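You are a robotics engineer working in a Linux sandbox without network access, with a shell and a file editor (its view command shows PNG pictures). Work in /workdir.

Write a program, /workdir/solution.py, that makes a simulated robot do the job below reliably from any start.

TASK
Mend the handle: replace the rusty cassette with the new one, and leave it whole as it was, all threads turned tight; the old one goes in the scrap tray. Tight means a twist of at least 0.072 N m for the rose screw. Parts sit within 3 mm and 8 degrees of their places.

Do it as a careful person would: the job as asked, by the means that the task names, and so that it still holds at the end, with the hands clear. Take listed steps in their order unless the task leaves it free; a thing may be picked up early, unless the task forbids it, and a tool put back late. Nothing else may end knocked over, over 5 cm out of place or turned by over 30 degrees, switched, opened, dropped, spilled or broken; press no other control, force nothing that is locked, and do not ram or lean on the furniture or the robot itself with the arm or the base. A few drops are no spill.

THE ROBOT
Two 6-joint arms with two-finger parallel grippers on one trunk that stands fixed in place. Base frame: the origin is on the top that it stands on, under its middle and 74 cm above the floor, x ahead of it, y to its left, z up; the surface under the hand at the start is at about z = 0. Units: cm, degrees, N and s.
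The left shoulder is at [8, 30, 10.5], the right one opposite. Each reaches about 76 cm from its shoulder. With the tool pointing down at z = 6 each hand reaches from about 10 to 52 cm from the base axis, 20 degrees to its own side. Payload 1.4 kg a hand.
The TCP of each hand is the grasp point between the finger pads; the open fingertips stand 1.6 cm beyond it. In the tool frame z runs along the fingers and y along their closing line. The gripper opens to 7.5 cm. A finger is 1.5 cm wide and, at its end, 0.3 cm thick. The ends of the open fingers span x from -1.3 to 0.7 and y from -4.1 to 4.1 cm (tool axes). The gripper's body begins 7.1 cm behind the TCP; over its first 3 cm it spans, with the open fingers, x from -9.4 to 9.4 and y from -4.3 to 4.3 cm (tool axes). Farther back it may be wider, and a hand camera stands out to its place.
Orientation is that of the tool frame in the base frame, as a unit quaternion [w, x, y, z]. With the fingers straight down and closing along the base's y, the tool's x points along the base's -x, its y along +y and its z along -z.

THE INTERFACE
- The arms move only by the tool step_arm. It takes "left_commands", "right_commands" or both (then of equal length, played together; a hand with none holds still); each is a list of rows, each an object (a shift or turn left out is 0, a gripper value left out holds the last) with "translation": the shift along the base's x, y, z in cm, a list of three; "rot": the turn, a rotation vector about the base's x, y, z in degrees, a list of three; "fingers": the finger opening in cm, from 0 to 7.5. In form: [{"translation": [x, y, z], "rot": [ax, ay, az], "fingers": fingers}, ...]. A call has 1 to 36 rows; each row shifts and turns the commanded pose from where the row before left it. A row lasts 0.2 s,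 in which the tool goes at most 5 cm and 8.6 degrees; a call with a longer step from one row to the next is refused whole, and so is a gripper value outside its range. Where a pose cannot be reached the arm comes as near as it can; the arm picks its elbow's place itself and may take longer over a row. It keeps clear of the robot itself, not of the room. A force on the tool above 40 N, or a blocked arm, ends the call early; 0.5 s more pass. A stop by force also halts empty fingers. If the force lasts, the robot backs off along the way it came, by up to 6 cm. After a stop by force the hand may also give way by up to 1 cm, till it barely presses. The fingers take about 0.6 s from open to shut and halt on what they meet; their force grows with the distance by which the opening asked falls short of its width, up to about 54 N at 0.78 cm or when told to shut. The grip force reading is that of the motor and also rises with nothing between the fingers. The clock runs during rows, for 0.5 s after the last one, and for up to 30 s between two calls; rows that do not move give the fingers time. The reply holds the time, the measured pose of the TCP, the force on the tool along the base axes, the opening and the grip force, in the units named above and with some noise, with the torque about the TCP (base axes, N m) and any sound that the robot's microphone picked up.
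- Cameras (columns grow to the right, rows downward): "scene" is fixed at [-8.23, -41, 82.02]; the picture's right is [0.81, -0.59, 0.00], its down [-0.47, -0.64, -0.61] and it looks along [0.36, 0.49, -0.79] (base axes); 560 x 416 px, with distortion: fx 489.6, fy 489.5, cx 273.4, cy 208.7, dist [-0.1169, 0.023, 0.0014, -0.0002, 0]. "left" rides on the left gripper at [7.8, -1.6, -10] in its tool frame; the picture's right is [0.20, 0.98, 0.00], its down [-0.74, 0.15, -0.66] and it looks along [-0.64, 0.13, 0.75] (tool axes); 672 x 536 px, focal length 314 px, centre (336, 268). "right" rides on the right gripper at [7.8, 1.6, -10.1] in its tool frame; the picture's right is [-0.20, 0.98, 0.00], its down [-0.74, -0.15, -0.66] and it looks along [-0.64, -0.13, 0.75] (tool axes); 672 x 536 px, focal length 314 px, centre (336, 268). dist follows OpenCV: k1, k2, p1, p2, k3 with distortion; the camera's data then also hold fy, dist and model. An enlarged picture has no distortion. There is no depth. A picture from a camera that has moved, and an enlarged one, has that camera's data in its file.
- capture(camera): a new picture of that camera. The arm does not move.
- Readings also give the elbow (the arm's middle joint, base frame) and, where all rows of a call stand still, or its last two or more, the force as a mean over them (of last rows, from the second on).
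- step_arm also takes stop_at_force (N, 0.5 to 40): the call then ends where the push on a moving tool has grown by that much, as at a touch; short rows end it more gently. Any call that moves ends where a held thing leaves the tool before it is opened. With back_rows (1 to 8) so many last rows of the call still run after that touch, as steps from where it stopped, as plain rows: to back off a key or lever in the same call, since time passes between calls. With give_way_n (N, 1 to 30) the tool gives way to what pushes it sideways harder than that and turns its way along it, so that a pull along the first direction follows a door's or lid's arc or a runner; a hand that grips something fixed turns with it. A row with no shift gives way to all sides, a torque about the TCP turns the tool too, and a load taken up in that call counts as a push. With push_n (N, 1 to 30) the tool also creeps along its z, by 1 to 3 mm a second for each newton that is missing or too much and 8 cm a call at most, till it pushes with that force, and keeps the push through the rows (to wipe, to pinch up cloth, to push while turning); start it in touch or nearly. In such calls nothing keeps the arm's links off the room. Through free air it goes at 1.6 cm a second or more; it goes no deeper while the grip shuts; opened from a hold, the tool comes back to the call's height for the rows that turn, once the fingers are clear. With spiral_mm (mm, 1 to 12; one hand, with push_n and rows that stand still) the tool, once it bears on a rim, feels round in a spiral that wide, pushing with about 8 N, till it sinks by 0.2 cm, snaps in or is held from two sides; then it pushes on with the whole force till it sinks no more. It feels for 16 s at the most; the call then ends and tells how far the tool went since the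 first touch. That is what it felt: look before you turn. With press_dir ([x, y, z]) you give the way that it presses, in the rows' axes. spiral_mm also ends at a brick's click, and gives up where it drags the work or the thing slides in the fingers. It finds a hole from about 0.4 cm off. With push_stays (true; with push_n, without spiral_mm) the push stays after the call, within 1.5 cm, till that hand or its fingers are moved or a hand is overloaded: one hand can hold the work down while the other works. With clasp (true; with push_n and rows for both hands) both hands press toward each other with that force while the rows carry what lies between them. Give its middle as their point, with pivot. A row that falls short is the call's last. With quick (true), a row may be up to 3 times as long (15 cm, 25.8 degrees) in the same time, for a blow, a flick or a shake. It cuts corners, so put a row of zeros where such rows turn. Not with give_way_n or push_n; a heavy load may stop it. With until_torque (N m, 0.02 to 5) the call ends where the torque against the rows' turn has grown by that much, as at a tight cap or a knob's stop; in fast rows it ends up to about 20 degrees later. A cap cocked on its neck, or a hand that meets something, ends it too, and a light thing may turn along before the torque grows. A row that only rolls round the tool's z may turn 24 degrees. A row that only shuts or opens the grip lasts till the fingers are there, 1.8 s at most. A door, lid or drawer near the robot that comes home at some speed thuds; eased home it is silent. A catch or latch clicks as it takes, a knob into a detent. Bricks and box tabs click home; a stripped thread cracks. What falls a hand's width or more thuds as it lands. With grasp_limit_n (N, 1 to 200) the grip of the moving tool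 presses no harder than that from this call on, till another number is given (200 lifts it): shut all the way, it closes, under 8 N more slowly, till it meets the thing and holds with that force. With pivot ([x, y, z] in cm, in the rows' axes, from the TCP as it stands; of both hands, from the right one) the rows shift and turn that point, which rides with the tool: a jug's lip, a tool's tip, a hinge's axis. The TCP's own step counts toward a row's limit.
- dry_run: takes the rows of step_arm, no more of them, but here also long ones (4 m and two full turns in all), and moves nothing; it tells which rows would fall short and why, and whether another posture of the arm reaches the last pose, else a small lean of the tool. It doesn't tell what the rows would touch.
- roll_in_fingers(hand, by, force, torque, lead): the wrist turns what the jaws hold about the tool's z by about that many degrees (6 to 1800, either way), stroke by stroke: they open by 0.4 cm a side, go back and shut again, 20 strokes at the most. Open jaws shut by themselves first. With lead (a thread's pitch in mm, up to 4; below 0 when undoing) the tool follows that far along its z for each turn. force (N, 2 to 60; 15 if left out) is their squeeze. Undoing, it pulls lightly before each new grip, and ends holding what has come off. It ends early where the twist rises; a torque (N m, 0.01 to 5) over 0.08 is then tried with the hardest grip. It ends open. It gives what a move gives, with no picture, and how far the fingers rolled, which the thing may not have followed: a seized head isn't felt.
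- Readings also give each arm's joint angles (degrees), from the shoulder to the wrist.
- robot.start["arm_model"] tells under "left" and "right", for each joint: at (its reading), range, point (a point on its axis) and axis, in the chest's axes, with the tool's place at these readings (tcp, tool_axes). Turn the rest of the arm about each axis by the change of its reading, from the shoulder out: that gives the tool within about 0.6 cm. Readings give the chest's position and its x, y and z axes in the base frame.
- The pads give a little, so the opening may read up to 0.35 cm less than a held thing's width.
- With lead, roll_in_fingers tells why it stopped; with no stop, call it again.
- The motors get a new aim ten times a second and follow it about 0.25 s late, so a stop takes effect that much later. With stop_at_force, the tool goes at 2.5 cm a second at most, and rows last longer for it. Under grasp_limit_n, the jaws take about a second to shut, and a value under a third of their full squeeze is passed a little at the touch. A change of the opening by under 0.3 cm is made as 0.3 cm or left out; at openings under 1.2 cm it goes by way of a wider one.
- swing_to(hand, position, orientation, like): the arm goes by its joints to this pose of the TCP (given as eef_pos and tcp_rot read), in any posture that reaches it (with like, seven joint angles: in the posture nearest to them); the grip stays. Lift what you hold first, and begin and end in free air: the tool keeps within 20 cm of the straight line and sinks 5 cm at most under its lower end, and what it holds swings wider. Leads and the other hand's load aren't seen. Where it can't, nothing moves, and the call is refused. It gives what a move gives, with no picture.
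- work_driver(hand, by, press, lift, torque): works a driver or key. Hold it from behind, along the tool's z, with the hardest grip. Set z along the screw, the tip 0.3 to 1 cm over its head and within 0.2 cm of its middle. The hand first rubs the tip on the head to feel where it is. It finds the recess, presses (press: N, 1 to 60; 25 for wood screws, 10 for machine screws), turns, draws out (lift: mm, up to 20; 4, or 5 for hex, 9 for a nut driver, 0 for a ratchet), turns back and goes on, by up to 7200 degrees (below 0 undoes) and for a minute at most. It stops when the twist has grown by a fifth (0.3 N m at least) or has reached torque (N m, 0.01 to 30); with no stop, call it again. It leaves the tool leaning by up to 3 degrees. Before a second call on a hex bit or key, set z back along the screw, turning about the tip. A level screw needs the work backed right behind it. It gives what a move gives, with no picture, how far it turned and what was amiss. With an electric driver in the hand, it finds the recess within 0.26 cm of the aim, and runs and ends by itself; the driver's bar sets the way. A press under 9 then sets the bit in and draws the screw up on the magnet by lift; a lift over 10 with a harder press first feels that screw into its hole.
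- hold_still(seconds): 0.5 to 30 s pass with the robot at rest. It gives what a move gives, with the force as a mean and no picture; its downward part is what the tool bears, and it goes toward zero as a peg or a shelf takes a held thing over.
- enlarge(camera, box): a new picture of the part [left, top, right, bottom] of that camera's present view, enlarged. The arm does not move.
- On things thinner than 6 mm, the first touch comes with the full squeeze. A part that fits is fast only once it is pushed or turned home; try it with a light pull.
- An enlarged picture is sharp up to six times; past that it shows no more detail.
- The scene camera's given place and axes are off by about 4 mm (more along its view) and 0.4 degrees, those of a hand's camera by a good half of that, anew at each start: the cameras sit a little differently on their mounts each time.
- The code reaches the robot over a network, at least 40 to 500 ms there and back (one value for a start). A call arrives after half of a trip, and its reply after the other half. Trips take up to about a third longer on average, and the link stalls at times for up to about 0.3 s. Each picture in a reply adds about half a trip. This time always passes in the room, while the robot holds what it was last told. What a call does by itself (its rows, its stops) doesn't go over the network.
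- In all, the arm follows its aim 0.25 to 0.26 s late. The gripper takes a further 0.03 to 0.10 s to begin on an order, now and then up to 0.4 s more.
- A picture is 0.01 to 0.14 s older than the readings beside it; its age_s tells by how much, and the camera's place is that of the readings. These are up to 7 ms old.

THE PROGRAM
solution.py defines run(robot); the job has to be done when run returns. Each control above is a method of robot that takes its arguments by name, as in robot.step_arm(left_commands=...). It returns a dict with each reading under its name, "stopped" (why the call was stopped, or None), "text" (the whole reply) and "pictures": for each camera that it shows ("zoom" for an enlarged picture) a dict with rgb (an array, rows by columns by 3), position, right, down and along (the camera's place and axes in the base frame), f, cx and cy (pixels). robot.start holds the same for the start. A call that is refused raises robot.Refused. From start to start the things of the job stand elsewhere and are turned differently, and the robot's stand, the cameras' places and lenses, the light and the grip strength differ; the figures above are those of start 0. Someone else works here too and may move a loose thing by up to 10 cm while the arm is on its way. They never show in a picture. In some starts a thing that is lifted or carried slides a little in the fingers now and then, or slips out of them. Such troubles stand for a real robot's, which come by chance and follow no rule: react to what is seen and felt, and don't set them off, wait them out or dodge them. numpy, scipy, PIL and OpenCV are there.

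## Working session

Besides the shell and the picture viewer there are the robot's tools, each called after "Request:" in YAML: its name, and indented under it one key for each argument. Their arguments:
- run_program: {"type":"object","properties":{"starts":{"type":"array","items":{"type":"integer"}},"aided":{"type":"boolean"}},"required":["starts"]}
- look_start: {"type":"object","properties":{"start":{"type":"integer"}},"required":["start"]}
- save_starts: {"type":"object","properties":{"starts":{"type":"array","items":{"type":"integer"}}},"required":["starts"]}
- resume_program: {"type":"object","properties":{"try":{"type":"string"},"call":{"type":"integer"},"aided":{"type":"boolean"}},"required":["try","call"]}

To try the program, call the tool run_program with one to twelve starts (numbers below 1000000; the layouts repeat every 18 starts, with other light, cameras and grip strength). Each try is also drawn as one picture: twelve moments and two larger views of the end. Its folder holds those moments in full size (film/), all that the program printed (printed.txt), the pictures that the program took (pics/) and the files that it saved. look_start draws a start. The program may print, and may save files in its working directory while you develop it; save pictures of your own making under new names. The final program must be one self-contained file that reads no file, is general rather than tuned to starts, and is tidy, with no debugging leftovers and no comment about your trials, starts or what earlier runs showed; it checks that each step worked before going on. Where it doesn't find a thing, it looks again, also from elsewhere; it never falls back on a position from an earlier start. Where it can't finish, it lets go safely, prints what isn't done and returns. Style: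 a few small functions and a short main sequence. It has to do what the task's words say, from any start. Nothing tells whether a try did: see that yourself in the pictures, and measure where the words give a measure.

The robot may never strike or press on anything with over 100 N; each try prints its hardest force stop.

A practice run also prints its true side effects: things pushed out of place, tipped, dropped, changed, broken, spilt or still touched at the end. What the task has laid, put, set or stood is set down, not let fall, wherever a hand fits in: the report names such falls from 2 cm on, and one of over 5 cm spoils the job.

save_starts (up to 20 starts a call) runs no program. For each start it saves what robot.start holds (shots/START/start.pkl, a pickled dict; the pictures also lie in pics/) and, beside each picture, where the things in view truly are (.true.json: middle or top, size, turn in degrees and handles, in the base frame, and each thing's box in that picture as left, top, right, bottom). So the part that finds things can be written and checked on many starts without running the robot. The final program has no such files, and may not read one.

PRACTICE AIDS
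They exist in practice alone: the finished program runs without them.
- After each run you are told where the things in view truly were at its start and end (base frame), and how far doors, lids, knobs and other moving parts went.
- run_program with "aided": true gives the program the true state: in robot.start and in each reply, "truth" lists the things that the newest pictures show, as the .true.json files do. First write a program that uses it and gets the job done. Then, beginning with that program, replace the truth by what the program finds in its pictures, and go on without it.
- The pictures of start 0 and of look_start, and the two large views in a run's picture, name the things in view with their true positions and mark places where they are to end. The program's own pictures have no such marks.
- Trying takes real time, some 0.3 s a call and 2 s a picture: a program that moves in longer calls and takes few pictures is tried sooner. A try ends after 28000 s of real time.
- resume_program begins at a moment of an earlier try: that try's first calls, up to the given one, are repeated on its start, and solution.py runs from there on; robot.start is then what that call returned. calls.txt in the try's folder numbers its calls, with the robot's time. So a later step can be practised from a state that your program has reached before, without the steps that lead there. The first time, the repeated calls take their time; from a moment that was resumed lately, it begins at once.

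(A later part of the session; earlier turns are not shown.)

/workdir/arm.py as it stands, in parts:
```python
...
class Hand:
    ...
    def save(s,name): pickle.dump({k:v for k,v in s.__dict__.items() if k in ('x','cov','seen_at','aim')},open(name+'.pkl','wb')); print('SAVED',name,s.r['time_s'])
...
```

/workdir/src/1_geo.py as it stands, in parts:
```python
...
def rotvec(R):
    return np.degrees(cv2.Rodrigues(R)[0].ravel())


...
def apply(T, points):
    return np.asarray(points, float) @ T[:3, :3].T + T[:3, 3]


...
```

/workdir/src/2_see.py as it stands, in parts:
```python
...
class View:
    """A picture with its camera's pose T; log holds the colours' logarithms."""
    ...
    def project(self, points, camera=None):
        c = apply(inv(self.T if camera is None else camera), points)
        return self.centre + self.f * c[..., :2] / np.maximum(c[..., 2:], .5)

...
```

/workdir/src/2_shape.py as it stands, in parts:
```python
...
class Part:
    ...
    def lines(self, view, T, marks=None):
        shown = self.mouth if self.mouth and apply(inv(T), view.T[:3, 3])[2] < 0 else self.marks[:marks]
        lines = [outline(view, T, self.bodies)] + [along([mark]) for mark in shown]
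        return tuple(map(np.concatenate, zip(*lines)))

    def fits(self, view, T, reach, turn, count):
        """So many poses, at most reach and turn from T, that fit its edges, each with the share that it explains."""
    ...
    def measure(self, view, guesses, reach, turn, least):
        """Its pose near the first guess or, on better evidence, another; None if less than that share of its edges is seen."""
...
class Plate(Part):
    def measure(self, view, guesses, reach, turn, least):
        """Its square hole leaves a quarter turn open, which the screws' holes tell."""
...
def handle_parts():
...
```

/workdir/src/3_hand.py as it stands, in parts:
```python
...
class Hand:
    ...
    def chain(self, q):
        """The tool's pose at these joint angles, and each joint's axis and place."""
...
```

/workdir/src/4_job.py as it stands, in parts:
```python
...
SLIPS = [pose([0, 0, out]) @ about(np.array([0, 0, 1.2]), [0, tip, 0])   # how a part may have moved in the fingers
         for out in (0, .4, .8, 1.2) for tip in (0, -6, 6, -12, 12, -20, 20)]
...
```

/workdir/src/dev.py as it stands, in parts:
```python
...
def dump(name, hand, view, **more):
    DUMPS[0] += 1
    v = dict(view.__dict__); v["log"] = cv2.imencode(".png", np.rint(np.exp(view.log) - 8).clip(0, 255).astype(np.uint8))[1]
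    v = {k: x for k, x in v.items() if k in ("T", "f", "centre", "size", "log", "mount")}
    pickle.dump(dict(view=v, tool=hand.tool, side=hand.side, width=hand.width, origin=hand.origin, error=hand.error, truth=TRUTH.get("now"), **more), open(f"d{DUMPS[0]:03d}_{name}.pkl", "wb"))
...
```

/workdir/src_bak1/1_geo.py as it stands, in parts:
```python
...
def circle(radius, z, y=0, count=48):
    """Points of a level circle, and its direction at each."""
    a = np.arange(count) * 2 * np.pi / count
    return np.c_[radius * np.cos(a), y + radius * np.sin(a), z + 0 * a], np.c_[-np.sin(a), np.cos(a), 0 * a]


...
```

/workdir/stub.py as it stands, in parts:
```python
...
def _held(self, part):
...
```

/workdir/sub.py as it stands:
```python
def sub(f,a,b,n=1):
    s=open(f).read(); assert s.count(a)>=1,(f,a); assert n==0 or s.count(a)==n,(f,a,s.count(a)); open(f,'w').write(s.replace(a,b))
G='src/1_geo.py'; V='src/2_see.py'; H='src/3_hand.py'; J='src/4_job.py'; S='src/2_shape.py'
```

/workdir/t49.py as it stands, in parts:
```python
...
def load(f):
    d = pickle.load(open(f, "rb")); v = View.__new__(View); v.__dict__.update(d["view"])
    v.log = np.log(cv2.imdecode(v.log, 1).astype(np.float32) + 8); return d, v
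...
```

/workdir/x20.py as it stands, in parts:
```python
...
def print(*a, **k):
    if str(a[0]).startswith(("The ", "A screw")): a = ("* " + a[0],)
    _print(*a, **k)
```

Request:
run_program:
  starts: [368]
  aided: true

```text
start 368: the program ran to its end; ended at 1018 s after 496 calls; force stops 0; side effects: none; picture: runs/128_start368/film.png
truly, at the start (base frame, cm): new cassette middle [29.6, -14.8, 0.5], turned 86.0 degrees; rose cover middle [28.0, -2.5, 4.8], turned -90.0 degrees; door lever middle [28.0, 2.4, 8.1], turned -90.0 degrees; handle scrap top [40.9, 28.2, 0.4], turned -97.0 degrees; scrap tray middle [40.9, 28.2, 1.1], turned -97.0 degrees; cross screwdriver middle [20.7, 29.5, 1.5], turned -122.0 degrees; door handle leaflet middle [61.0, 2.5, 13.3], turned -98.0 degrees
truly, at the end (base frame, cm): new cassette middle [28.0, -2.5, 4.0], turned 89.0 degrees; rose plate middle [28.0, -2.5, 4.9], turned 90.0 degrees; rose screw middle [28.0, -4.3, 4.3], turned 37.0 degrees; rose screw middle [28.0, -0.7, 4.3], turned 5.0 degrees; rose cover middle [28.0, -2.5, 4.8], turned -90.0 degrees; door lever middle [28.0, 2.4, 8.1], turned -90.0 degrees; rusty cassette middle [39.4, 28.4, 0.9], turned -89.0 degrees; handle scrap top [40.9, 28.2, 0.4], turned -97.0 degrees; cross screwdriver middle [20.7, 29.5, 1.5], turned -122.0 degrees; scrap tray middle [40.9, 28.2, 1.1], turned -97.0 degrees
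The rusty cassette: the left hand has lost its load on its way.
RESULT ended 1017.9
```

```bash
cd /workdir; cat src/1_geo.py | sed -n 1,140p; sed -n 1,60p src/2_see.py; cat runs/127_start368/pics/526_zoom.json; grep -n "STEP 15" -A40 runs/128_start368/log.txt | cut -c1-200 | tail -42; ls t7*.py t8*.py
```

```text
"""Replace the rusty spring cassette of a door handle.

Lever and cover are pulled off, the screws are undone with the fingertips and travel in the rose
plate, the cassettes are swapped, and all is put back. Units are cm, degrees and N. Poses are 4x4
matrices in the door's frame: the base's axes, with the origin on the table under the spindle.
"""
from contextlib import suppress
from dataclasses import dataclass
from itertools import chain, groupby, islice, product

import cv2
import numpy as np
from numpy.linalg import inv, norm
from scipy import ndimage
from scipy.optimize import least_squares
from scipy.spatial.transform import Rotation

DOOR_TOP, PLATE_TOP, SPINDLE_TOP = 3.5, 5.3, 8.5
DOOR = np.array([[-7, -6, DOOR_TOP], [7, -6, DOOR_TOP], [7, 15, DOOR_TOP], [-7, 15, DOOR_TOP]])
SCREWS = (1.8, -1.8)        # their places along y
PITCH, THREAD = .08, 6.6    # a screw's rise a turn, and its turns from tight to loose
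TIGHT_TOP, LOOSE_TOP = 5.7, 6.2   # the height of a screw's top
HANGING_TOP = 1.215         # and that over the underside of the plate in which it hangs
TIP = 1.6                   # from the TCP to the fingertips
TIGHT = 0.072               # N m


class Failed(Exception):
    """A step did not work."""


class Stuck(Failed):
    """A part does not come off."""


class Askew(Exception):
    """The plate's screws do not meet their threads."""


# ---------------------------------------------------------------- geometry

def rot(vector):
    return cv2.Rodrigues(np.radians(np.asarray(vector, float)))[0]


def rotvec(R):
    return np.degrees(cv2.Rodrigues(R)[0].ravel())


def pose(p=(0, 0, 0), R=np.eye(3)):
    T = np.eye(4)
    T[:3, :3], T[:3, 3] = R, p
    return T


def flat(x, y, z, yaw=0):
    return pose([x, y, z], rot([0, 0, yaw]))


def nudge(x):
    return pose(x[:3], rot(x[3:6]))


def nudges(steps, middle):
    """Poses that shift, and turn about the middle round y, x and z."""
    poses = np.tile(np.eye(4), (len(steps), 1, 1))
    poses[:, :3, :3] = Rotation.from_euler("yxz", steps[:, 3:], degrees=True).as_matrix()
    poses[:, :3, 3] = steps[:, :3] + middle - poses[:, :3, :3] @ middle
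    return poses


def about(point, vector):
    R = rot(vector)
    return pose(point - R @ point, R)


def raised(T, dz):
    return pose([0, 0, dz]) @ T


def at_height(T, z):
    return raised(T, z - T[2, 3])


def down(yaw, lean=0):
    """Fingers down, the camera looking toward yaw, and the fingers leaning that way."""
    return rot([0, 0, yaw]) @ rot([0, -lean, 0]) @ np.diag([-1.0, 1, -1])


def apply(T, points):
    return np.asarray(points, float) @ T[:3, :3].T + T[:3, 3]


def unit(v):
    return v / np.maximum(norm(v, axis=-1, keepdims=True), 1e-9)


def wrap(angle, period=360):
    return (angle + period / 2) % period - period / 2


def heading(v):
    return np.degrees(np.arctan2(v[1], v[0]))


def yaw_of(T):
    return heading(T[:, 1]) - 90


def tilt_of(T):
    return np.degrees(np.arccos(np.clip(T[2, 2], -1, 1)))


def grid(*axes):
    return np.stack(np.meshgrid(*axes, indexing="ij"), -1).reshape(-1, len(axes))


def outside(points, x0, x1, y0, y1):
    """How far the points lie outside a rectangle, seen from above."""
    x, y = points[..., 0], points[..., 1]
    return np.hypot(x - np.clip(x, x0, x1), y - np.clip(y, y0, y1))


# ---------------------------------------------------------------- pictures

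class View:
    """A picture with its camera's pose T; log holds the colours' logarithms."""

    def __init__(self, picture):
        u, _, vt = np.linalg.svd(np.transpose([picture["right"], picture["down"], picture["along"]]))
        self.T = pose(picture["position"], u @ vt)
        self.f, self.centre = picture["f"], np.array([picture["cx"], picture["cy"]]) - .5
        rgb = np.ascontiguousarray(picture["rgb"])
        if picture.get("dist") is not None:
            K = np.array([[self.f, 0, self.centre[0]], [0, picture["fy"], self.centre[1]], [0, 0, 1]])
            rgb = cv2.undistort(rgb, K, np.array(picture["dist"], float))
        self.size = np.array(rgb.shape[1::-1])
        self.log = np.log(rgb.astype(np.float32) + 8)

    def project(self, points, camera=None):
        c = apply(inv(self.T if camera is None else camera), points)
        return self.centre + self.f * c[..., :2] / np.maximum(c[..., 2:], .5)

    def rays(self, pixels):
        xy = (np.asarray(pixels, float) - self.centre) / self.f
        return np.concatenate([xy, np.ones_like(xy[..., :1])], -1)

    def hit(self, pixels, z, camera=None):
        """Where the pixels' rays meet the plane at height z."""
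        T = self.T if camera is None else camera
        rays = self.rays(pixels) @ T[:3, :3].T
        return T[:3, 3] + rays * (z - T[2, 3]) / rays[..., 2:]

    def shows(self, pixels, margin=3):
        return np.all((pixels > margin) & (pixels < self.size - 1 - margin), axis=-1)

    def scale(self, point):
        """Pixels a cm at the point."""
        return self.f / max(apply(inv(self.T), point)[2], 1)

    def blurred(self, sigma):
        return cv2.GaussianBlur(self.log, (0, 0), sigma)


def sample(image, pixels):
    return np.concatenate([cv2.remap(image, rows, None, cv2.INTER_LINEAR, borderMode=cv2.BORDER_REPLICATE)
                           for rows in np.array_split(pixels.astype(np.float32), len(pixels) // 30000 + 1)])


def placed(points, places):
    """The points at each of the places (x, y, z, yaw)."""
    turned = (points[:, 0] + 1j * points[:, 1]) * np.exp(1j * np.radians(places[:, 3:]))
    return np.stack([turned.real, turned.imag, 0 * turned.real + points[:, 2]], -1) + places[:, None, :3]


def mean_at(view, image, points, places, unseen):
    """For each place, the image's mean over the points."""
    pixels = view.project(placed(points, places))
    return np.where(view.shows(pixels), sample(image, pixels), unseen).mean(1)


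def match_door(view, places):
    """The place that best shows a white slab with a dark brown handle on it and none round it."""
{"position": [26.23, -10.17, 22.95], "right": [-0.9814, 0.1916, 0.0136], "down": [0.1517, 0.7294, 0.667], "along": [0.1179, 0.6566, -0.745], "f": 735.4, "cx": 309.1, "cy": 217.7, "age_s": 0.051}264:=== STEP 15 bring after call 470 t 972.9
265-PLAN lever right yaw 90 lean 0 972.9 call 470
266-   door right 3 of 3 1.0 [ 0.07 -0.05  0.  ] [-0.02 -0.06 -0.06]
267-   see lever [-5.6 -8.1  0.8] -0 -> [ 0.08  0.09 -0.02] [-0.1 -0.2 -0.1] 0.9 | err [-0.  0. -0.] -0 
268-   lowered [ 0.4 -0.6 -0.3] [0.02 0.03 0.1 ] [-0.04 -0.14  0.22]
269-   gripped 2.02 [-0.29 -0.17  0.43] [-0.06  0.03  0.05]
270-   lifted 2.02 [ 0.2 -0.2 -1.8] [-0.09 -0.08  0.16]
271-   to [0.  0.  6.1] 0 yaw 90 987.2 call 479
272-   carry [ 8.   8.   8.   8.   8.   8.   8.   8.  10.4 10.7 10.7 10.7 10.7 13.1 13.1 13.1 13.1 13.1 13.1 13.1 13.1]
273-   door right 3 of 3 0.1 [-0.    0.03  0.01] [0.03 0.01 0.01]
274-   see lever [0.07 0.19 9.33] -0 -> [-0.11  0.13  0.01] [ 0.3  0.3 -0.3] 0.74 | err [ 0.1  0.  -0.1] 1 
275-   stop: stopped in row 9 (right hand): the force on the tool changed by as much as was a [0.05 0.02 9.7 ]
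276-   lowered [-0.2  0.1  2.9] [-0.04  0.12  0.01] [ 0.51 -0.17  0.03]
277-   pressed [-1.3  4.3 19.5] [ 0.    0.05 -0.2 ] 2.02
278-   HEARD snap at 1006.2
279-   pressed [-1.2  4.2 22.7] [-0.    0.02 -0.34] 2.02
280-   see lever [0.  0.  6.1] 0 -> [-0.04 -0.   -0.01] [-0.2 -0.2  0.1] 0.94 | err [-0.  0. -0.] 0 
281-RESULT ended 1017.9
t7.py
t70.py
t71.py
t72.py
t73.py
t74.py
t75.py
t76.py
t77.py
t78.py
t79.py
t8.py
```

```bash
cd /workdir; P=runs/127_start368/pics; python3 - <<'E'
from PIL import Image
import numpy as np
P='runs/127_start368/pics/'
ims=[np.array(Image.open(P+n+'_zoom.png').convert('RGB')).astype(float) for n in ('526','539','551','563')]
ims=[(255*(i/255)**.55).astype('uint8') for i in ims]
Image.fromarray(np.vstack([np.hstack(ims[:2]),np.hstack(ims[2:])])).save('tmp/m.png')
E
```

```text
(no output)
```

View /workdir/tmp/m.png

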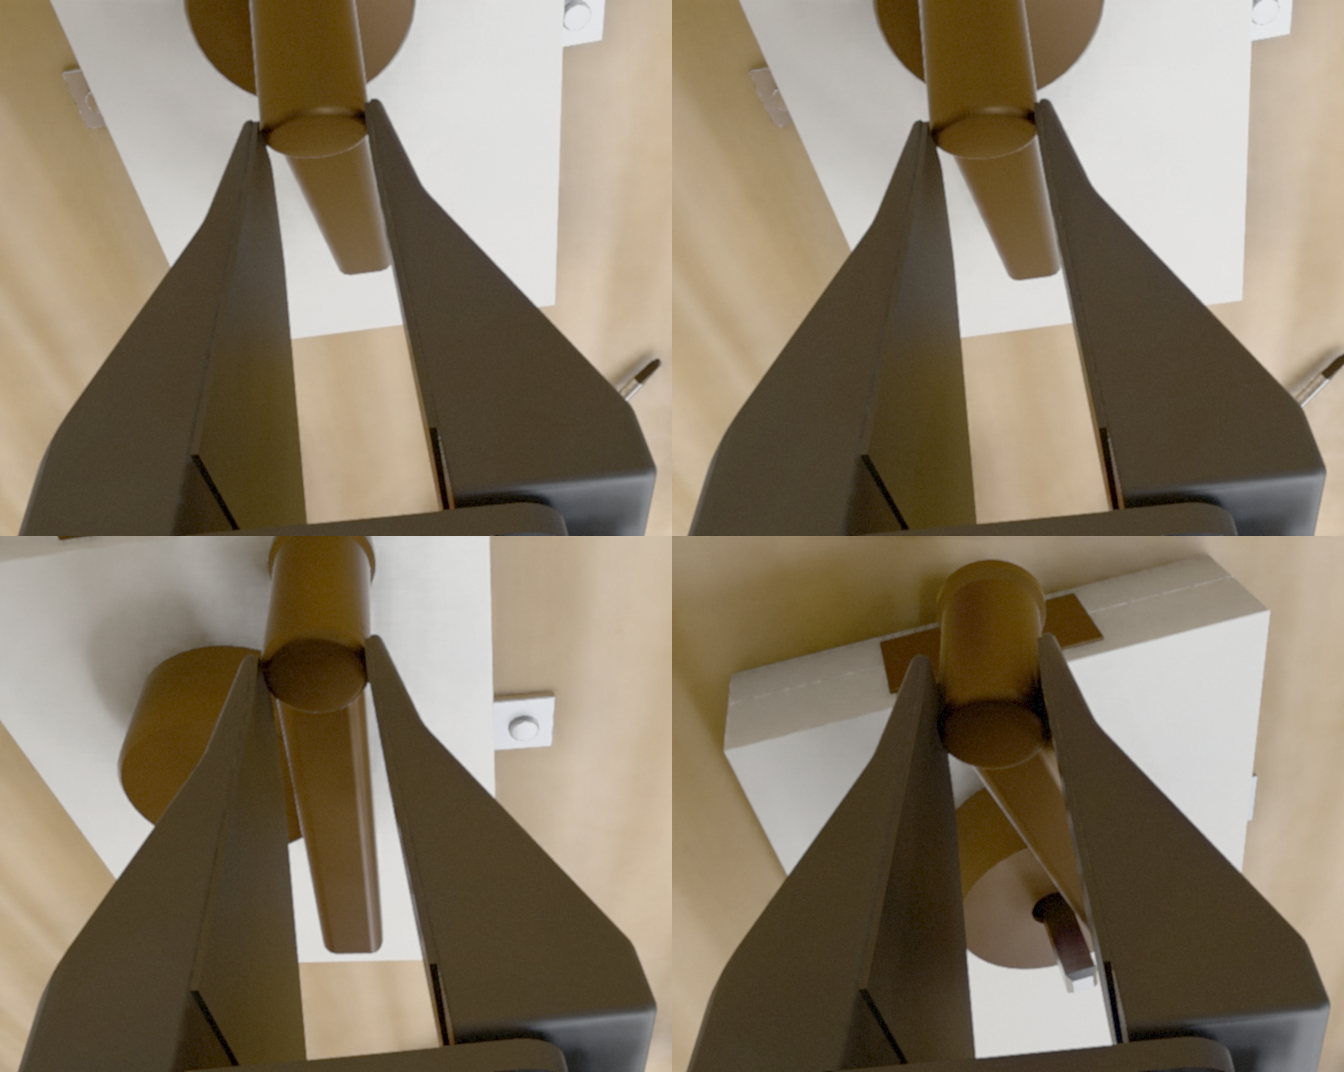

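```bash
cd /workdir; export OMP_NUM_THREADS=1; cat t79.py | head -60; cat e5.py; ls runs/128_start368/*held* | tail -3; cat dv.py | head -30
```

```text
import sys
src = open("t49.py").read().split("def first_wides")[0]
V = sys.argv.pop(1)
exec(src)
code = open("src/2_shape.py").read()
if "y" in V: code = code.replace("if any(self.box) else [0])\n        for T in islice", "if any(self.box) and reach > .3 else [0])\n        for T in islice")
if "p" in V: code = code.replace("if share > least and", "if share > least + (i > 0) * self.blur / 100 and")
exec(code); exec(open("src/3_hand.py").read() + open("src/4_job.py").read().split("def retried")[0])
lever = handle_parts()[0]; np.set_printoptions(precision=2); rows = []
for f in sorted(sum((glob.glob(f"runs/{r}_start*/d*_held.pkl") for r in sys.argv[1:]), [])):
    d = pickle.load(open(f, "rb"))
    if d["part"] != "lever": continue
    d, v = load(f); T = d["T"]; held = inv(d["tool"]) @ T
    first, *others = (d["tool"] @ slip @ held for slip in SLIPS)
    F = lever.measure(v, chain([first], others), .25, 10, .57); A = T if F is None else F
    rows.append((f[5:], np.r_[(A - T)[:3, 3], rotvec(A[:3, :3] @ T[:3, :3].T)], F is None, lever.share if F is not None else 0))
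print(V, len(rows), "none", sum(r[2] for r in rows), "rms", np.sqrt(np.mean([r[1] ** 2 for r in rows], 0)))
for r in rows:
    if abs(r[1][3:]).max() > 1.7 or abs(r[1][:3]).max() > .22: print("  ", r[0], r[1], round(r[3], 2))
from sub import *
sub(S, '''        places = grid(shifts, shifts, [0], range(-12, 13, 2) if any(self.box) else [0])
''', '''        places = grid(shifts, shifts, [0], range(-12, 13, 2) if any(self.box) and reach > .3 else [0])
''')
sub(S, '''                if share > least and score > most + self.blur / 50 and (T - guess)[2, 3] > -.8:
''', '''                if share > least + (i > 0) * self.blur / 100 and score > most + self.blur / 50 and (T - guess)[2, 3] > -.8:
''')
sub(S, '''"""Its pose near one of the guesses, if at least that share of its edges is seen there, or None."""''',
 '''"""Its pose near the first guess or, on better evidence, another; None if less than that share of its edges is seen."""''')
sub(S, '''        steps = random.normal(size=(100, 250, 6)) * ((1.5, 1.5, 1.5, 15, 15, 15) if any(self.box) else (1.3, 1.3, 1.3, 35, 35, 35))
''', '''        steps = random.normal(size=(100, 250, 6)) * np.repeat((1.5, 15) if any(self.box) else (1.3, 35), 3)
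''')
sub(S, '''period=360, turns=range(0, 360, 10), yaws=(-90, 90), snaps=True, blur=14,
             bodies=''', '''period=360, turns=range(0, 360, 10), yaws=(-90, 90),
             snaps=True, blur=14,
             bodies=''')
sub(H, '''        q = self.order(goal)[1]
        return q is not None and q[2] > 20 and np.all(abs(q - self.range.mean(1)) < np.ptp(self.range, axis=1) / 2 - [2, 2, 2, 2, 2, roll])
''', '''        q, room = self.order(goal)[1], np.ptp(self.range, axis=1) / 2 - [2, 2, 2, 2, 2, roll]
        return q is not None and q[2] > 20 and np.all(abs(q - self.range.mean(1)) < room)
''')
runs/128_start368/d041_held.pkl
runs/128_start368/d047_held.pkl
runs/128_start368/d050_held.pkl
import json,numpy as np,cv2
from PIL import Image
from scipy.spatial.transform import Rotation as Rot
np.set_printoptions(precision=2,suppress=True,linewidth=160)
def load(p):
    p=p.replace('.png','').replace('.json','')
    d=json.load(open(p+'.json'))
    for k in ('position','right','down','along','dist'):
        if k in d: d[k]=np.array(d[k],float)
    d['rgb']=np.array(Image.open(p+'.png').convert('RGB'));return d
def RC(p): return np.array([p['right'],p['down'],p['along']]).T
def hit(p,uv,z):
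    d=RC(p)@[(uv[0]-p['cx'])/p['f'],(uv[1]-p['cy'])/p['f'],1]
    return p['position']+d*(z-p['position'][2])/d[2]
```

```bash
cd /workdir; export OMP_NUM_THREADS=1; python3 - <<'E'
print(open("t49.py").read().split("def first_wides")[0])
E
cat > t80.py <<'E'
import sys
exec(open("t49.py").read().split("def first_wides")[0])
exec(open("src/2_shape.py").read()); exec(open("src/3_hand.py").read() + open("src/4_job.py").read().split("def retried")[0])
import dv
lever = handle_parts()[0]; np.set_printoptions(precision=2, suppress=True)
d, v0 = load("runs/128_start368/d050_held.pkl"); T = d["T"]; held = inv(d["tool"]) @ T
ims = []
for n in ("526_zoom", "539_zoom", "551_zoom", "563_zoom", "525_right", "538_right"):
    v = View(dv.load("runs/127_start368/pics/" + n)); v.T = v0.T
    first, *others = (d["tool"] @ slip @ held for slip in SLIPS)
    print(n)
    F = lever.measure(v, chain([first], others), .25, 10, .57)
    print("  result", None if F is None else ((F - T)[:3, 3], rotvec(F[:3, :3] @ T[:3, :3].T), lever.share))
    res = []
    for i, g in enumerate([first] + others):
        for A, s in lever.fits(v, g, .25, 10, 1): res.append((s, i, A))
    res.sort(key=lambda r: -r[0])
    for s, i, A in res[:4]: print("    ", round(s, 2), i, (A - T)[:3, 3], rotvec(A[:3, :3] @ T[:3, :3].T))
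    im = (255 * (dv.load("runs/127_start368/pics/" + n)["rgb"] / 255) ** .55).astype("uint8").copy()
    for A, c in ((T, (0, 0, 255)), (res[0][2], (0, 255, 0))) + (((F, (255, 0, 0)),) if F is not None else ()):
        for p in v.project(apply(A, lever.lines(v, A)[0])): cv2.circle(im, tuple(int(x) for x in p), 1, c, -1)
    ims.append(im)
from PIL import Image
Image.fromarray(np.vstack([np.hstack(ims[:3]), np.hstack(ims[3:])])).save("tmp/m.png")
E
python3 t80.py
```

```text
import sys, glob, pickle, time, re
OFFLINE = 1
exec(open("src/1_geo.py").read() + open("src/2_see.py").read() + open("src/2_shape.py").read())
np.set_printoptions(precision=1, suppress=True, linewidth=200)
def load(f):
    d = pickle.load(open(f, "rb")); v = View.__new__(View); v.__dict__.update(d["view"])
    v.log = np.log(cv2.imdecode(v.log, 1).astype(np.float32) + 8); return d, v
def draw(v, part, Ts, name, T0):
    im = np.rint(255 * ((np.exp(v.log) - 8).clip(0, 255) / 255) ** .6).astype(np.uint8)[..., ::-1].copy()
    im = cv2.resize(im, None, fx=2, fy=2)
    for T, c in list(zip(Ts, [(0, 255, 0), (0, 0, 255), (255, 0, 0), (0, 255, 255)]))[::-1]:
        for p in v.project(apply(T, part.lines(v, T)[0])): cv2.circle(im, tuple(np.rint(2 * p + .5).astype(int).tolist()), 1, c, -1)
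    c = np.clip(2 * v.project(apply(T0, np.concatenate(part.bodies).mean(0))), 250, 2 * v.size - 250).astype(int)
    cv2.imwrite(name, im[c[1] - 250:c[1] + 250, c[0] - 250:c[0] + 250])

526_zoom
  result None
     0.39 15 [-0.25  0.25 -0.78] [6.27 0.17 0.39]
     0.37 0 [-0.26  0.25  0.02] [ 0.73 -0.18  0.16]
     0.36 5 [-0.25  0.59  0.06] [20.01 -0.24  1.02]
     0.34 22 [-0.24  0.   -1.21] [6.02 0.21 0.27]
539_zoom
  result None
     0.4 0 [-0.26  0.26  0.02] [ 0.7  -0.22  0.16]
     0.4 15 [-0.24  0.37 -0.78] [5.89 0.16 0.42]
     0.39 12 [-0.25  0.59 -0.34] [19.99 -0.1   1.02]
     0.38 19 [-0.24  0.58 -0.74] [20.02 -0.02  0.93]
551_zoom
  result None
     0.47 26 [-0.23  0.7  -1.1 ] [20.01  0.32  1.11]
     0.47 21 [-0.24 -0.25 -1.2 ] [0.09 0.52 0.18]
     0.46 22 [-0.24 -0.   -1.21] [6.04 0.45 0.46]
     0.46 23 [-0.24 -0.5  -1.16] [-6.11  0.47 -0.15]
563_zoom
  result None
     0.43 13 [-0.25 -0.59 -0.34] [-20.02   0.08   0.31]
     0.41 1 [-0.25  0.01 -0.01] [ 5.95 -0.05  0.83]
     0.4 15 [-0.24  0.37 -0.77] [5.94 0.18 0.75]
     0.39 24 [-0.24  0.62 -1.12] [12.    0.23  0.95]
525_right
  result None
     0.42 27 [-0.13 -0.82 -1.06] [-20.     0.06   0.3 ]
     0.42 20 [-0.13 -0.82 -0.65] [-20.01   0.02   0.39]
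     0.41 21 [-0.13 -0.25 -1.2 ] [ 0.01 -0.12  0.99]
     0.4 25 [-0.13 -0.62 -1.12] [-12.01  -0.01   0.54]
538_right
  result None
     0.39 23 [-0.13 -0.5  -1.16] [-5.99 -0.07  0.75]
     0.38 20 [-0.13 -0.7  -0.7 ] [-20.02  -0.04   0.35]
     0.38 21 [-0.13 -0.25 -1.2 ] [ 0.01 -0.16  1.  ]
     0.37 11 [-0.26 -0.74 -0.3 ] [-12.    -0.17  -0.08]
```

View /workdir/tmp/m.png

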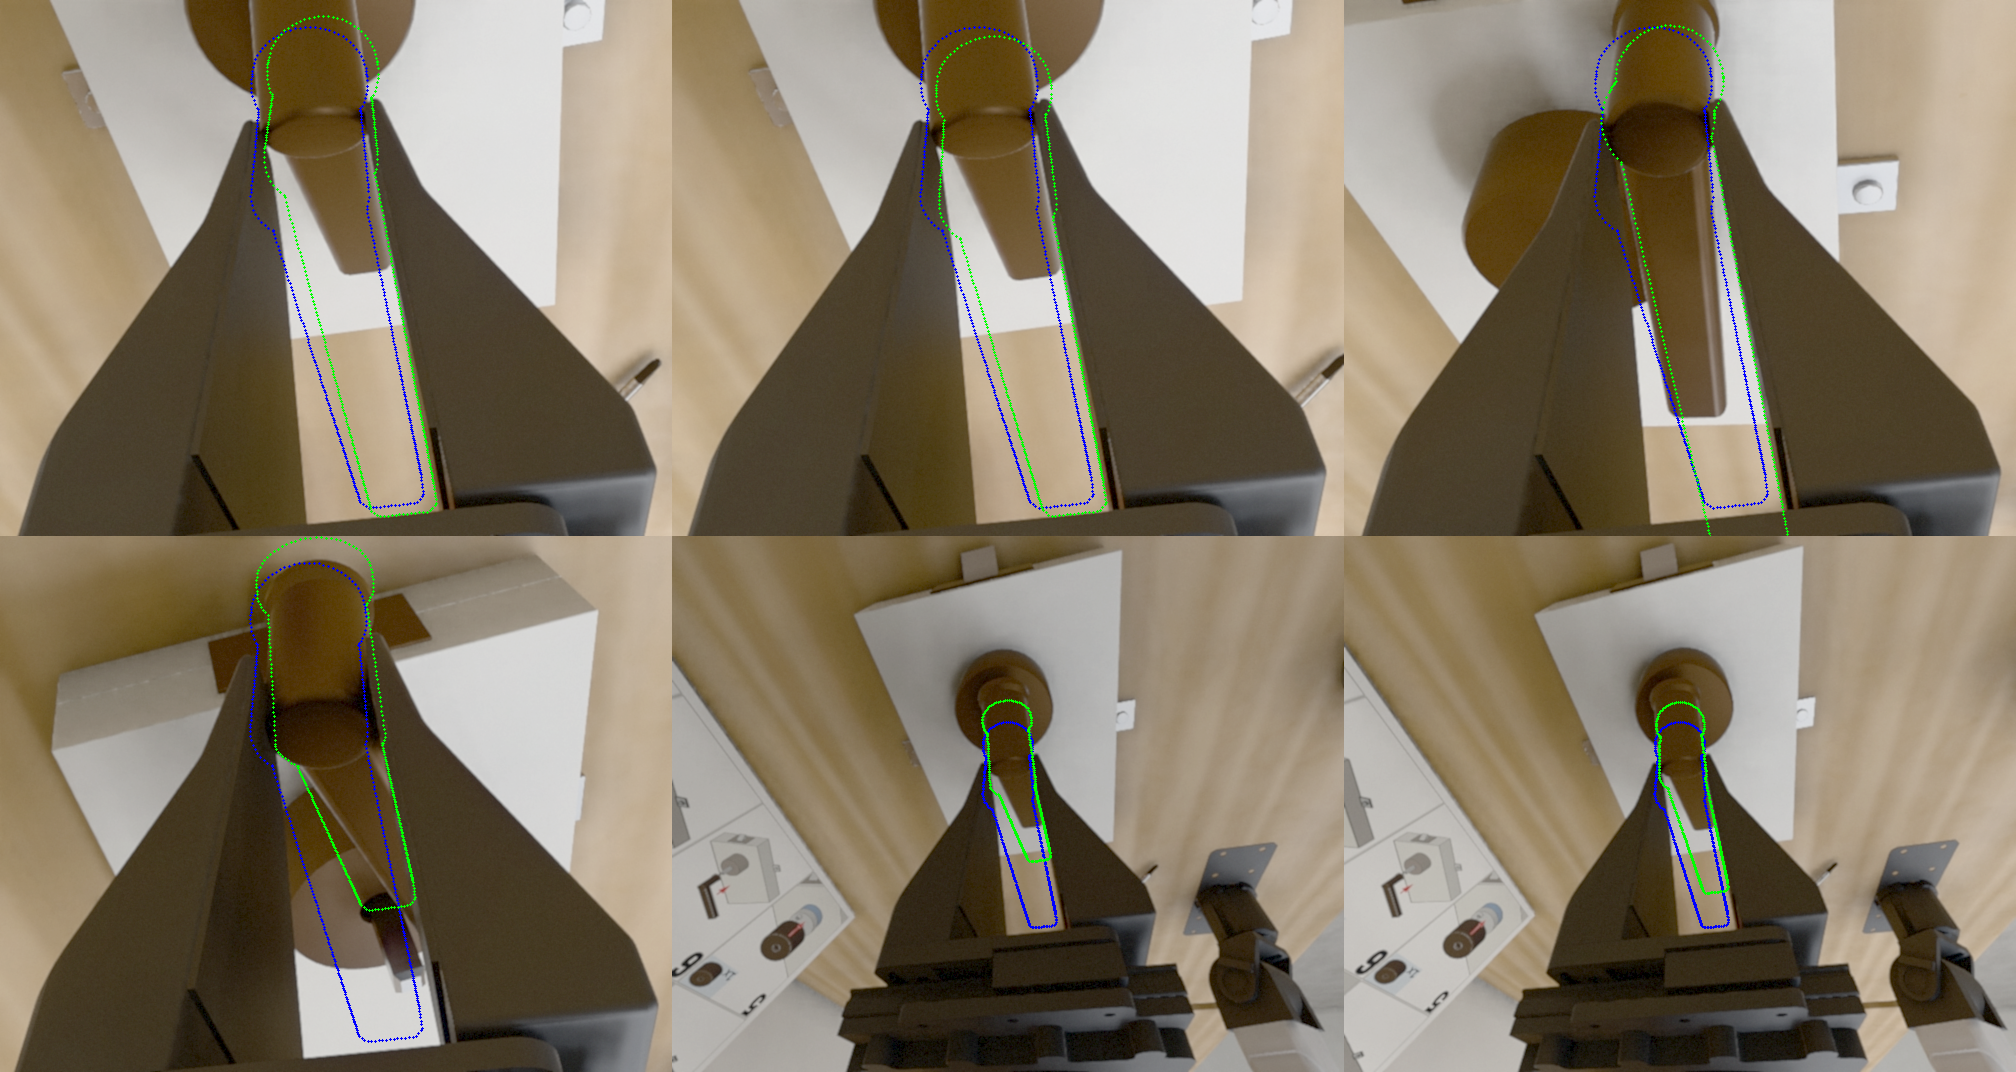

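```bash
cd /workdir; export OMP_NUM_THREADS=1; cat > t81.py <<'E'
import sys, glob, pickle, numpy as np, collections
from scipy.spatial.transform import Rotation as R
np.set_printoptions(precision=2, suppress=True)
n = collections.Counter(); 
for f in sorted(glob.glob("runs/*_start*/d*_held.pkl")):
    if int(f[5:8]) < 60: continue
    d = pickle.load(open(f, "rb")); n[d["part"]] += 1
    if d["found"] is None: print("NONE", f[5:], d["part"], round(d["width"], 2)); continue
    D = np.linalg.inv(d["tool"]) @ d["found"]; E = np.linalg.inv(d["tool"]) @ d["T"]
    s, a = (D - E)[:3, 3], R.from_matrix(D[:3, :3] @ E[:3, :3].T).as_rotvec(degrees=True)
    if abs(s).max() > .45 or abs(a).max() > 7: print("slid", f[5:], d["part"], s, a, round(d["width"], 2))
print(n)
E
python3 t81.py | cut -c1-130 | tail -90
```

```text
slid 060_start224/d105_held.pkl lever [-0.49 -0.12  0.5 ] [-0.26 -2.34 -1.7 ] 2.01
slid 060_start232/d105_held.pkl lever [-0.46  0.05  0.59] [ 0.11  3.2  -1.05] 2.01
slid 060_start233/d121_held.pkl plate [-0.08 -0.01 -0.21] [-4.61 -7.24  0.49] 4.86
slid 091_start243/d027_held.pkl new cassette [-0.19 -0.03  0.02] [  0.2  -10.99   1.24] 4.75
slid 091_start246/d040_held.pkl plate [ 0.11 -0.04  0.06] [ 0.54  7.12 -0.03] 4.85
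slid 093_start255/d101_held.pkl plate [ 0.05 -0.05  0.05] [ 0.25  8.08 -0.41] 4.85
slid 093_start255/d142_held.pkl plate [ 0.02 -0.01  0.01] [0.44 8.4  0.26] 4.85
slid 093_start261/d027_held.pkl new cassette [-0.17  0.02 -0.  ] [  0.46 -11.06   0.09] 4.74
NONE 093_start261/d054_held.pkl plate 4.85
slid 098_start279/d027_held.pkl new cassette [-0.23  0.01  0.07] [  0.6  -13.04   0.51] 4.75
slid 098_start280/d049_held.pkl cover [-0.11 -0.01  0.79] [ 0.01 -3.6  -0.  ] 5.35
NONE 098_start283/d019_held.pkl lever 2.02
NONE 098_start283/d022_held.pkl cover 5.35
slid 099_start297/d032_held.pkl new cassette [-0.14 -0.1   0.05] [  0.62 -14.06   0.58] 4.75
slid 110_start286/d032_held.pkl plate [ 0.48 -0.05 -0.07] [ 3.92 10.03 -0.35] 4.86
slid 110_start287/d028_held.pkl plate [0.49 0.03 1.2 ] [0.04 0.39 0.13] 1.0
slid 110_start287/d030_held.pkl plate [ 0.37 -0.24  1.23] [0.63 2.25 0.04] 0.0
slid 110_start287/d031_held.pkl plate [ 0.59 -0.11  1.13] [-0.16  0.08  0.08] 0.0
slid 110_start287/d032_held.pkl plate [ 0.57 -0.16  1.19] [-0.06  0.27  0.09] 0.0
slid 110_start287/d033_held.pkl plate [ 0.49 -0.18  1.16] [-0.11  0.16  0.1 ] 0.0
slid 110_start288/d025_held.pkl plate [0.07 0.01 0.01] [ 0.68  7.83 -0.01] 4.85
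slid 110_start288/d030_held.pkl plate [-0.09  0.    0.1 ] [-0.76 -7.82 -0.05] 4.85
slid 110_start288/d031_held.pkl plate [0.07 0.03 0.03] [0.56 7.62 0.03] 4.85
slid 110_start291/d031_held.pkl plate [ 0.09 -0.04  0.02] [ 0.37  7.05 -0.06] 4.86
slid 110_start291/d033_held.pkl plate [ 0.07 -0.03  0.03] [ 0.29  7.45 -0.04] 4.86
slid 110_start291/d040_held.pkl plate [ 0.08 -0.04  0.08] [ 1.53  7.27 -0.26] 4.86
slid 110_start291/d041_held.pkl plate [ 0.11 -0.    0.05] [ 0.8   7.28 -0.23] 4.86
slid 110_start291/d043_held.pkl plate [-0.07  0.04  0.06] [-0.27 -7.18  0.06] 4.86
NONE 110_start293/d039_held.pkl plate 4.87
NONE 110_start293/d040_held.pkl plate 4.87
NONE 110_start293/d041_held.pkl plate 4.88
slid 110_start296/d025_held.pkl plate [-0.1   0.06 -0.01] [-3.51 -8.04 -0.22] 4.87
slid 110_start296/d026_held.pkl plate [-0.19  0.13  1.13] [-7.09  7.81 -0.07] 1.18
slid 112_start315/d025_held.pkl new cassette [-0.16  0.01  0.05] [  0.43 -12.31  -0.04] 4.75
slid 114_start325/d011_held.pkl lever [0.71 0.01 0.32] [ 1.05 20.48  2.96] 2.0
NONE 114_start330/d060_held.pkl cover 5.61
NONE 114_start330/d061_held.pkl cover 5.58
NONE 114_start330/d062_held.pkl cover 5.58
NONE 114_start330/d065_held.pkl cover 5.58
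NONE 114_start330/d066_held.pkl cover 5.58
NONE 114_start330/d067_held.pkl cover 5.58
slid 114_start333/d025_held.pkl new cassette [-0.   -0.08  0.1 ] [  0.56 -12.26   0.76] 4.74
NONE 117_start0/d022_held.pkl cover 5.59
NONE 117_start0/d038_held.pkl cover 5.57
NONE 117_start0/d039_held.pkl cover 5.57
NONE 117_start0/d040_held.pkl cover 5.57
NONE 117_start1/d016_held.pkl cover 5.36
NONE 117_start5/d041_held.pkl cover 5.6
NONE 117_start7/d033_held.pkl cover 5.41
NONE 117_start7/d034_held.pkl cover 5.38
NONE 117_start7/d035_held.pkl cover 5.38
slid 118_start2/d038_held.pkl plate [ 0.48  0.07 -0.11] [-0.52 -0.33  7.99] 4.87
slid 118_start6/d013_held.pkl cover [ 0.5  -0.16  0.7 ] [ 1.23 16.15 -0.13] 5.35
slid 118_start9/d034_held.pkl new cassette [-0.02 -0.02  0.15] [  0.49 -11.86   1.34] 4.74
NONE 119_start0/d044_held.pkl cover 5.4
NONE 120_start2/d058_held.pkl lever 2.03
slid 120_start2/d095_held.pkl lever [ 0.09 -0.07 -0.61] [ 0.01  2.91 -0.04] 1.14
slid 120_start7/d058_held.pkl lever [ 0.08  0.02 -0.92] [0.21 4.68 0.82] 1.15
slid 120_start7/d111_held.pkl lever [-0.26 -0.14  0.46] [-0.5   0.53 -0.71] 2.02
NONE 121_start336/d040_held.pkl plate 0.72
slid 121_start339/d046_held.pkl plate [ 0.3  0.1 -0.3] [-8.22 -3.81  3.45] 4.88
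NONE 121_start343/d024_held.pkl rusty cassette 4.75
NONE 121_start344/d057_held.pkl lever 2.02
slid 122_start10/d041_held.pkl lever [-0.02 -0.05 -0.54] [0.47 2.55 0.24] 1.16
slid 122_start12/d021_held.pkl plate [0.08 0.   0.01] [0.32 7.05 0.12] 4.86
slid 123_start3/d123_held.pkl plate [ 0.06 -0.    0.05] [0.41 7.64 0.74] 4.85
slid 123_start9/d028_held.pkl new cassette [-0.11  0.    0.03] [  0.39 -13.21   0.64] 4.74
NONE 123_start9/d047_held.pkl plate 4.84
NONE 123_start9/d062_held.pkl plate 4.84
NONE 123_start9/d105_held.pkl plate 4.84
NONE 123_start9/d120_held.pkl plate 4.84
slid 125_start4/d024_held.pkl new cassette [-0.05  0.04  0.81] [0.58 0.11 0.64] 4.74
NONE 125_start4/d061_held.pkl plate 4.95
NONE 126_start346/d058_held.pkl lever 2.02
NONE 126_start347/d041_held.pkl cover 5.37
slid 126_start351/d030_held.pkl new cassette [-0.16  0.08  0.05] [  0.57 -12.5    0.54] 4.74
NONE 126_start355/d053_held.pkl lever 2.02
NONE 126_start356/d011_held.pkl lever 2.02
Counter({'plate': 3103, 'lever': 370, 'cover': 350, 'new cassette': 179, 'rusty cassette': 173})
```

```bash
cd /workdir; export OMP_NUM_THREADS=1; cat > t82.py <<'E'
import sys
exec(open("t49.py").read().split("def first_wides")[0])
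parts = {p.name: p for p in handle_parts()}
from PIL import Image
ims = []
for n in "098_start283/d019 098_start283/d022 120_start2/d058 121_start344/d057 126_start346/d058 126_start347/d041 126_start355/d053 126_start356/d011 119_start0/d044 121_start343/d024 114_start330/d060 114_start325/d011".split():
    d, v = load(f"runs/{n}_held.pkl"); p = parts[d["part"]]
    im = np.rint(255 * ((np.exp(v.log) - 8).clip(0, 255) / 255) ** .6).astype(np.uint8).copy()
    for q in v.project(apply(d["T"], p.lines(v, d["T"])[0])): cv2.circle(im, tuple(int(x) for x in q), 1, (0, 0, 255), -1)
    cv2.putText(im, n, (5, 520), 0, 1, (255, 0, 255), 2)
    ims.append(cv2.resize(im, None, fx=.6, fy=.6, interpolation=cv2.INTER_AREA))
Image.fromarray(np.vstack([np.hstack(ims[i:i + 4]) for i in (0, 4, 8)])).save("tmp/m.png")
E
python3 t82.py
```

```text
(no output)
```

View /workdir/tmp/m.png

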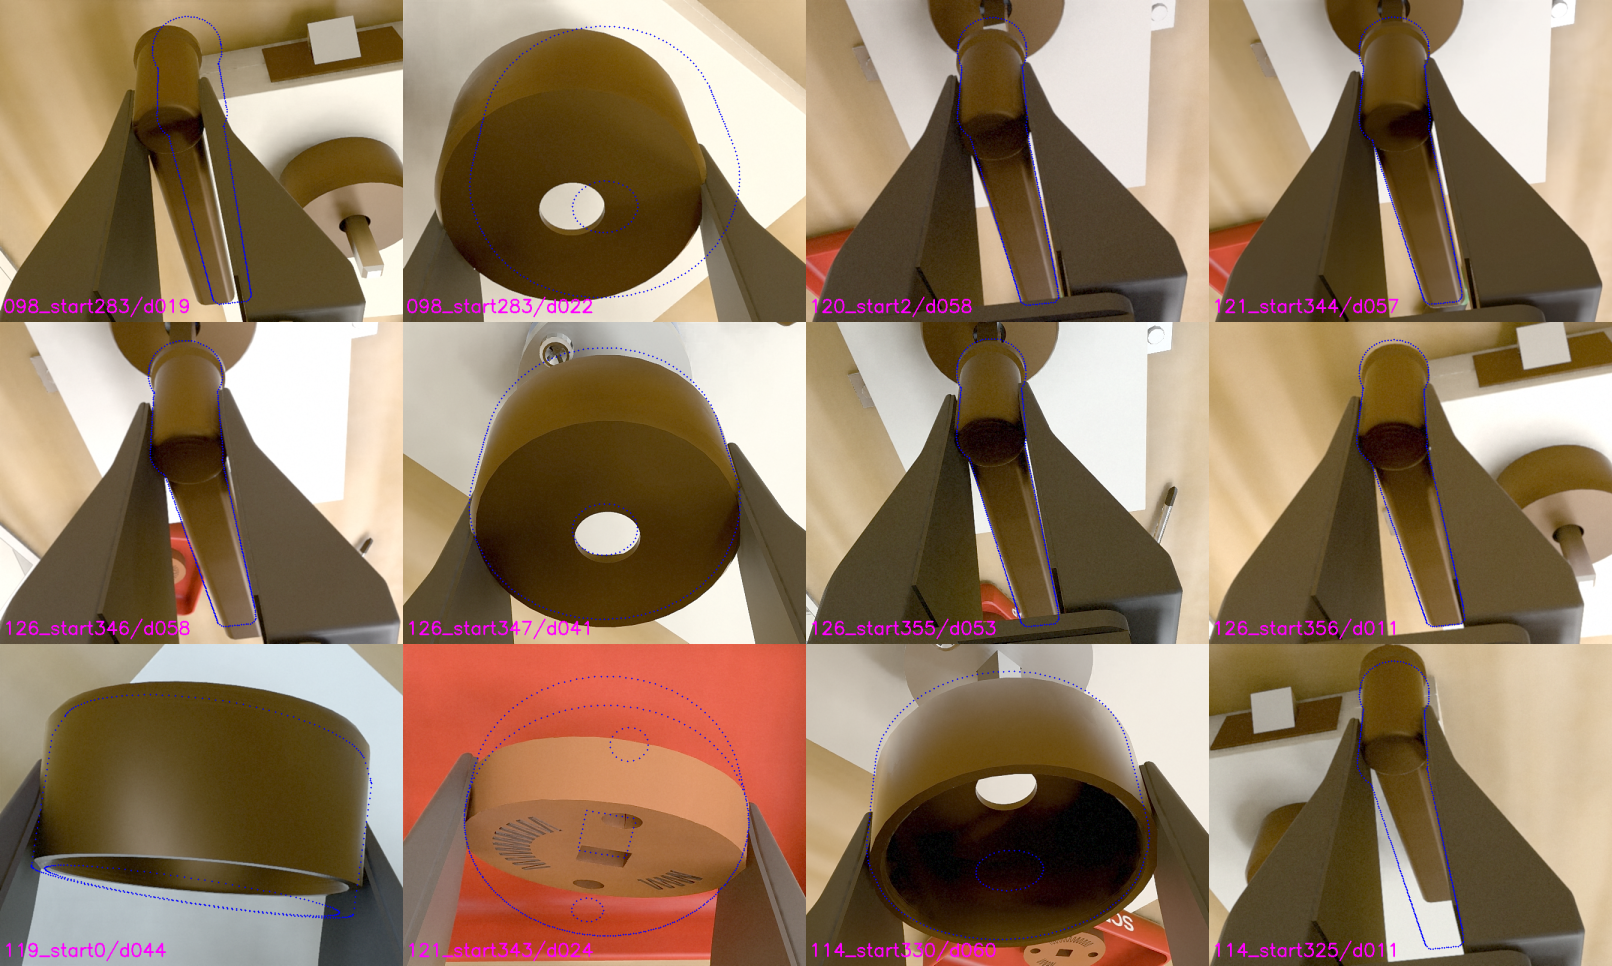

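```bash
cd /workdir; export OMP_NUM_THREADS=1; cat > t83.py <<'E'
# dataset: wide pictures before held zooms
import sys, json, os
exec(open("t49.py").read().split("def first_wides")[0])
out = []
for run in sorted(glob.glob("runs/*_start*")):
    if int(run[5:8]) < 91 or not os.path.isdir(run + "/pics"): continue
    zs = {}
    for j in glob.glob(run + "/pics/*_zoom.json"):
        z = json.load(open(j)); zs.setdefault((round(z["f"]), round(z["cx"]), round(z["cy"])), []).append(j)
    for f in sorted(glob.glob(run + "/d*_held.pkl")):
        d = pickle.load(open(f, "rb")); v = d["view"]
        for j in [j for k, js in zs.items() if abs(k[0] - v["f"]) < 1 and abs(np.array(k[1:]) - v["centre"] - .5).max() < 1 for j in js]:
            im = cv2.imread(j[:-4] + "png")
            if im is None or abs(im[..., ::-1].astype(int) - cv2.imdecode(v["log"], 1)).mean() > .3: continue
            w = f"{run}/pics/{int(os.path.basename(j).split('_')[0]) - 1:03d}_{d['side']}.png"
            if os.path.exists(w): out.append(dict(f=f, wide=w, cam=v["T"], tool=d["tool"], T=d["T"], found=d["found"], part=d["part"], width=d["width"]))
d0 = [o for o in out if o["f"].endswith("128_start368/d050_held.pkl")][0]
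for n in (525, 538, 550, 562): out.append(dict(d0, f=f"runs/127_start368/x{n}", wide=f"runs/127_start368/pics/{n}_right.png", found=None))
pickle.dump(out, open("tmp/held.pkl", "wb"))
import collections; print(collections.Counter(o["part"] for o in out))
E
time python3 t83.py
```

```text
Counter({'plate': 1554, 'lever': 338, 'cover': 319, 'new cassette': 166, 'rusty cassette': 7})
real	3m1.661s
user	2m39.444s
sys	0m2.553s
```

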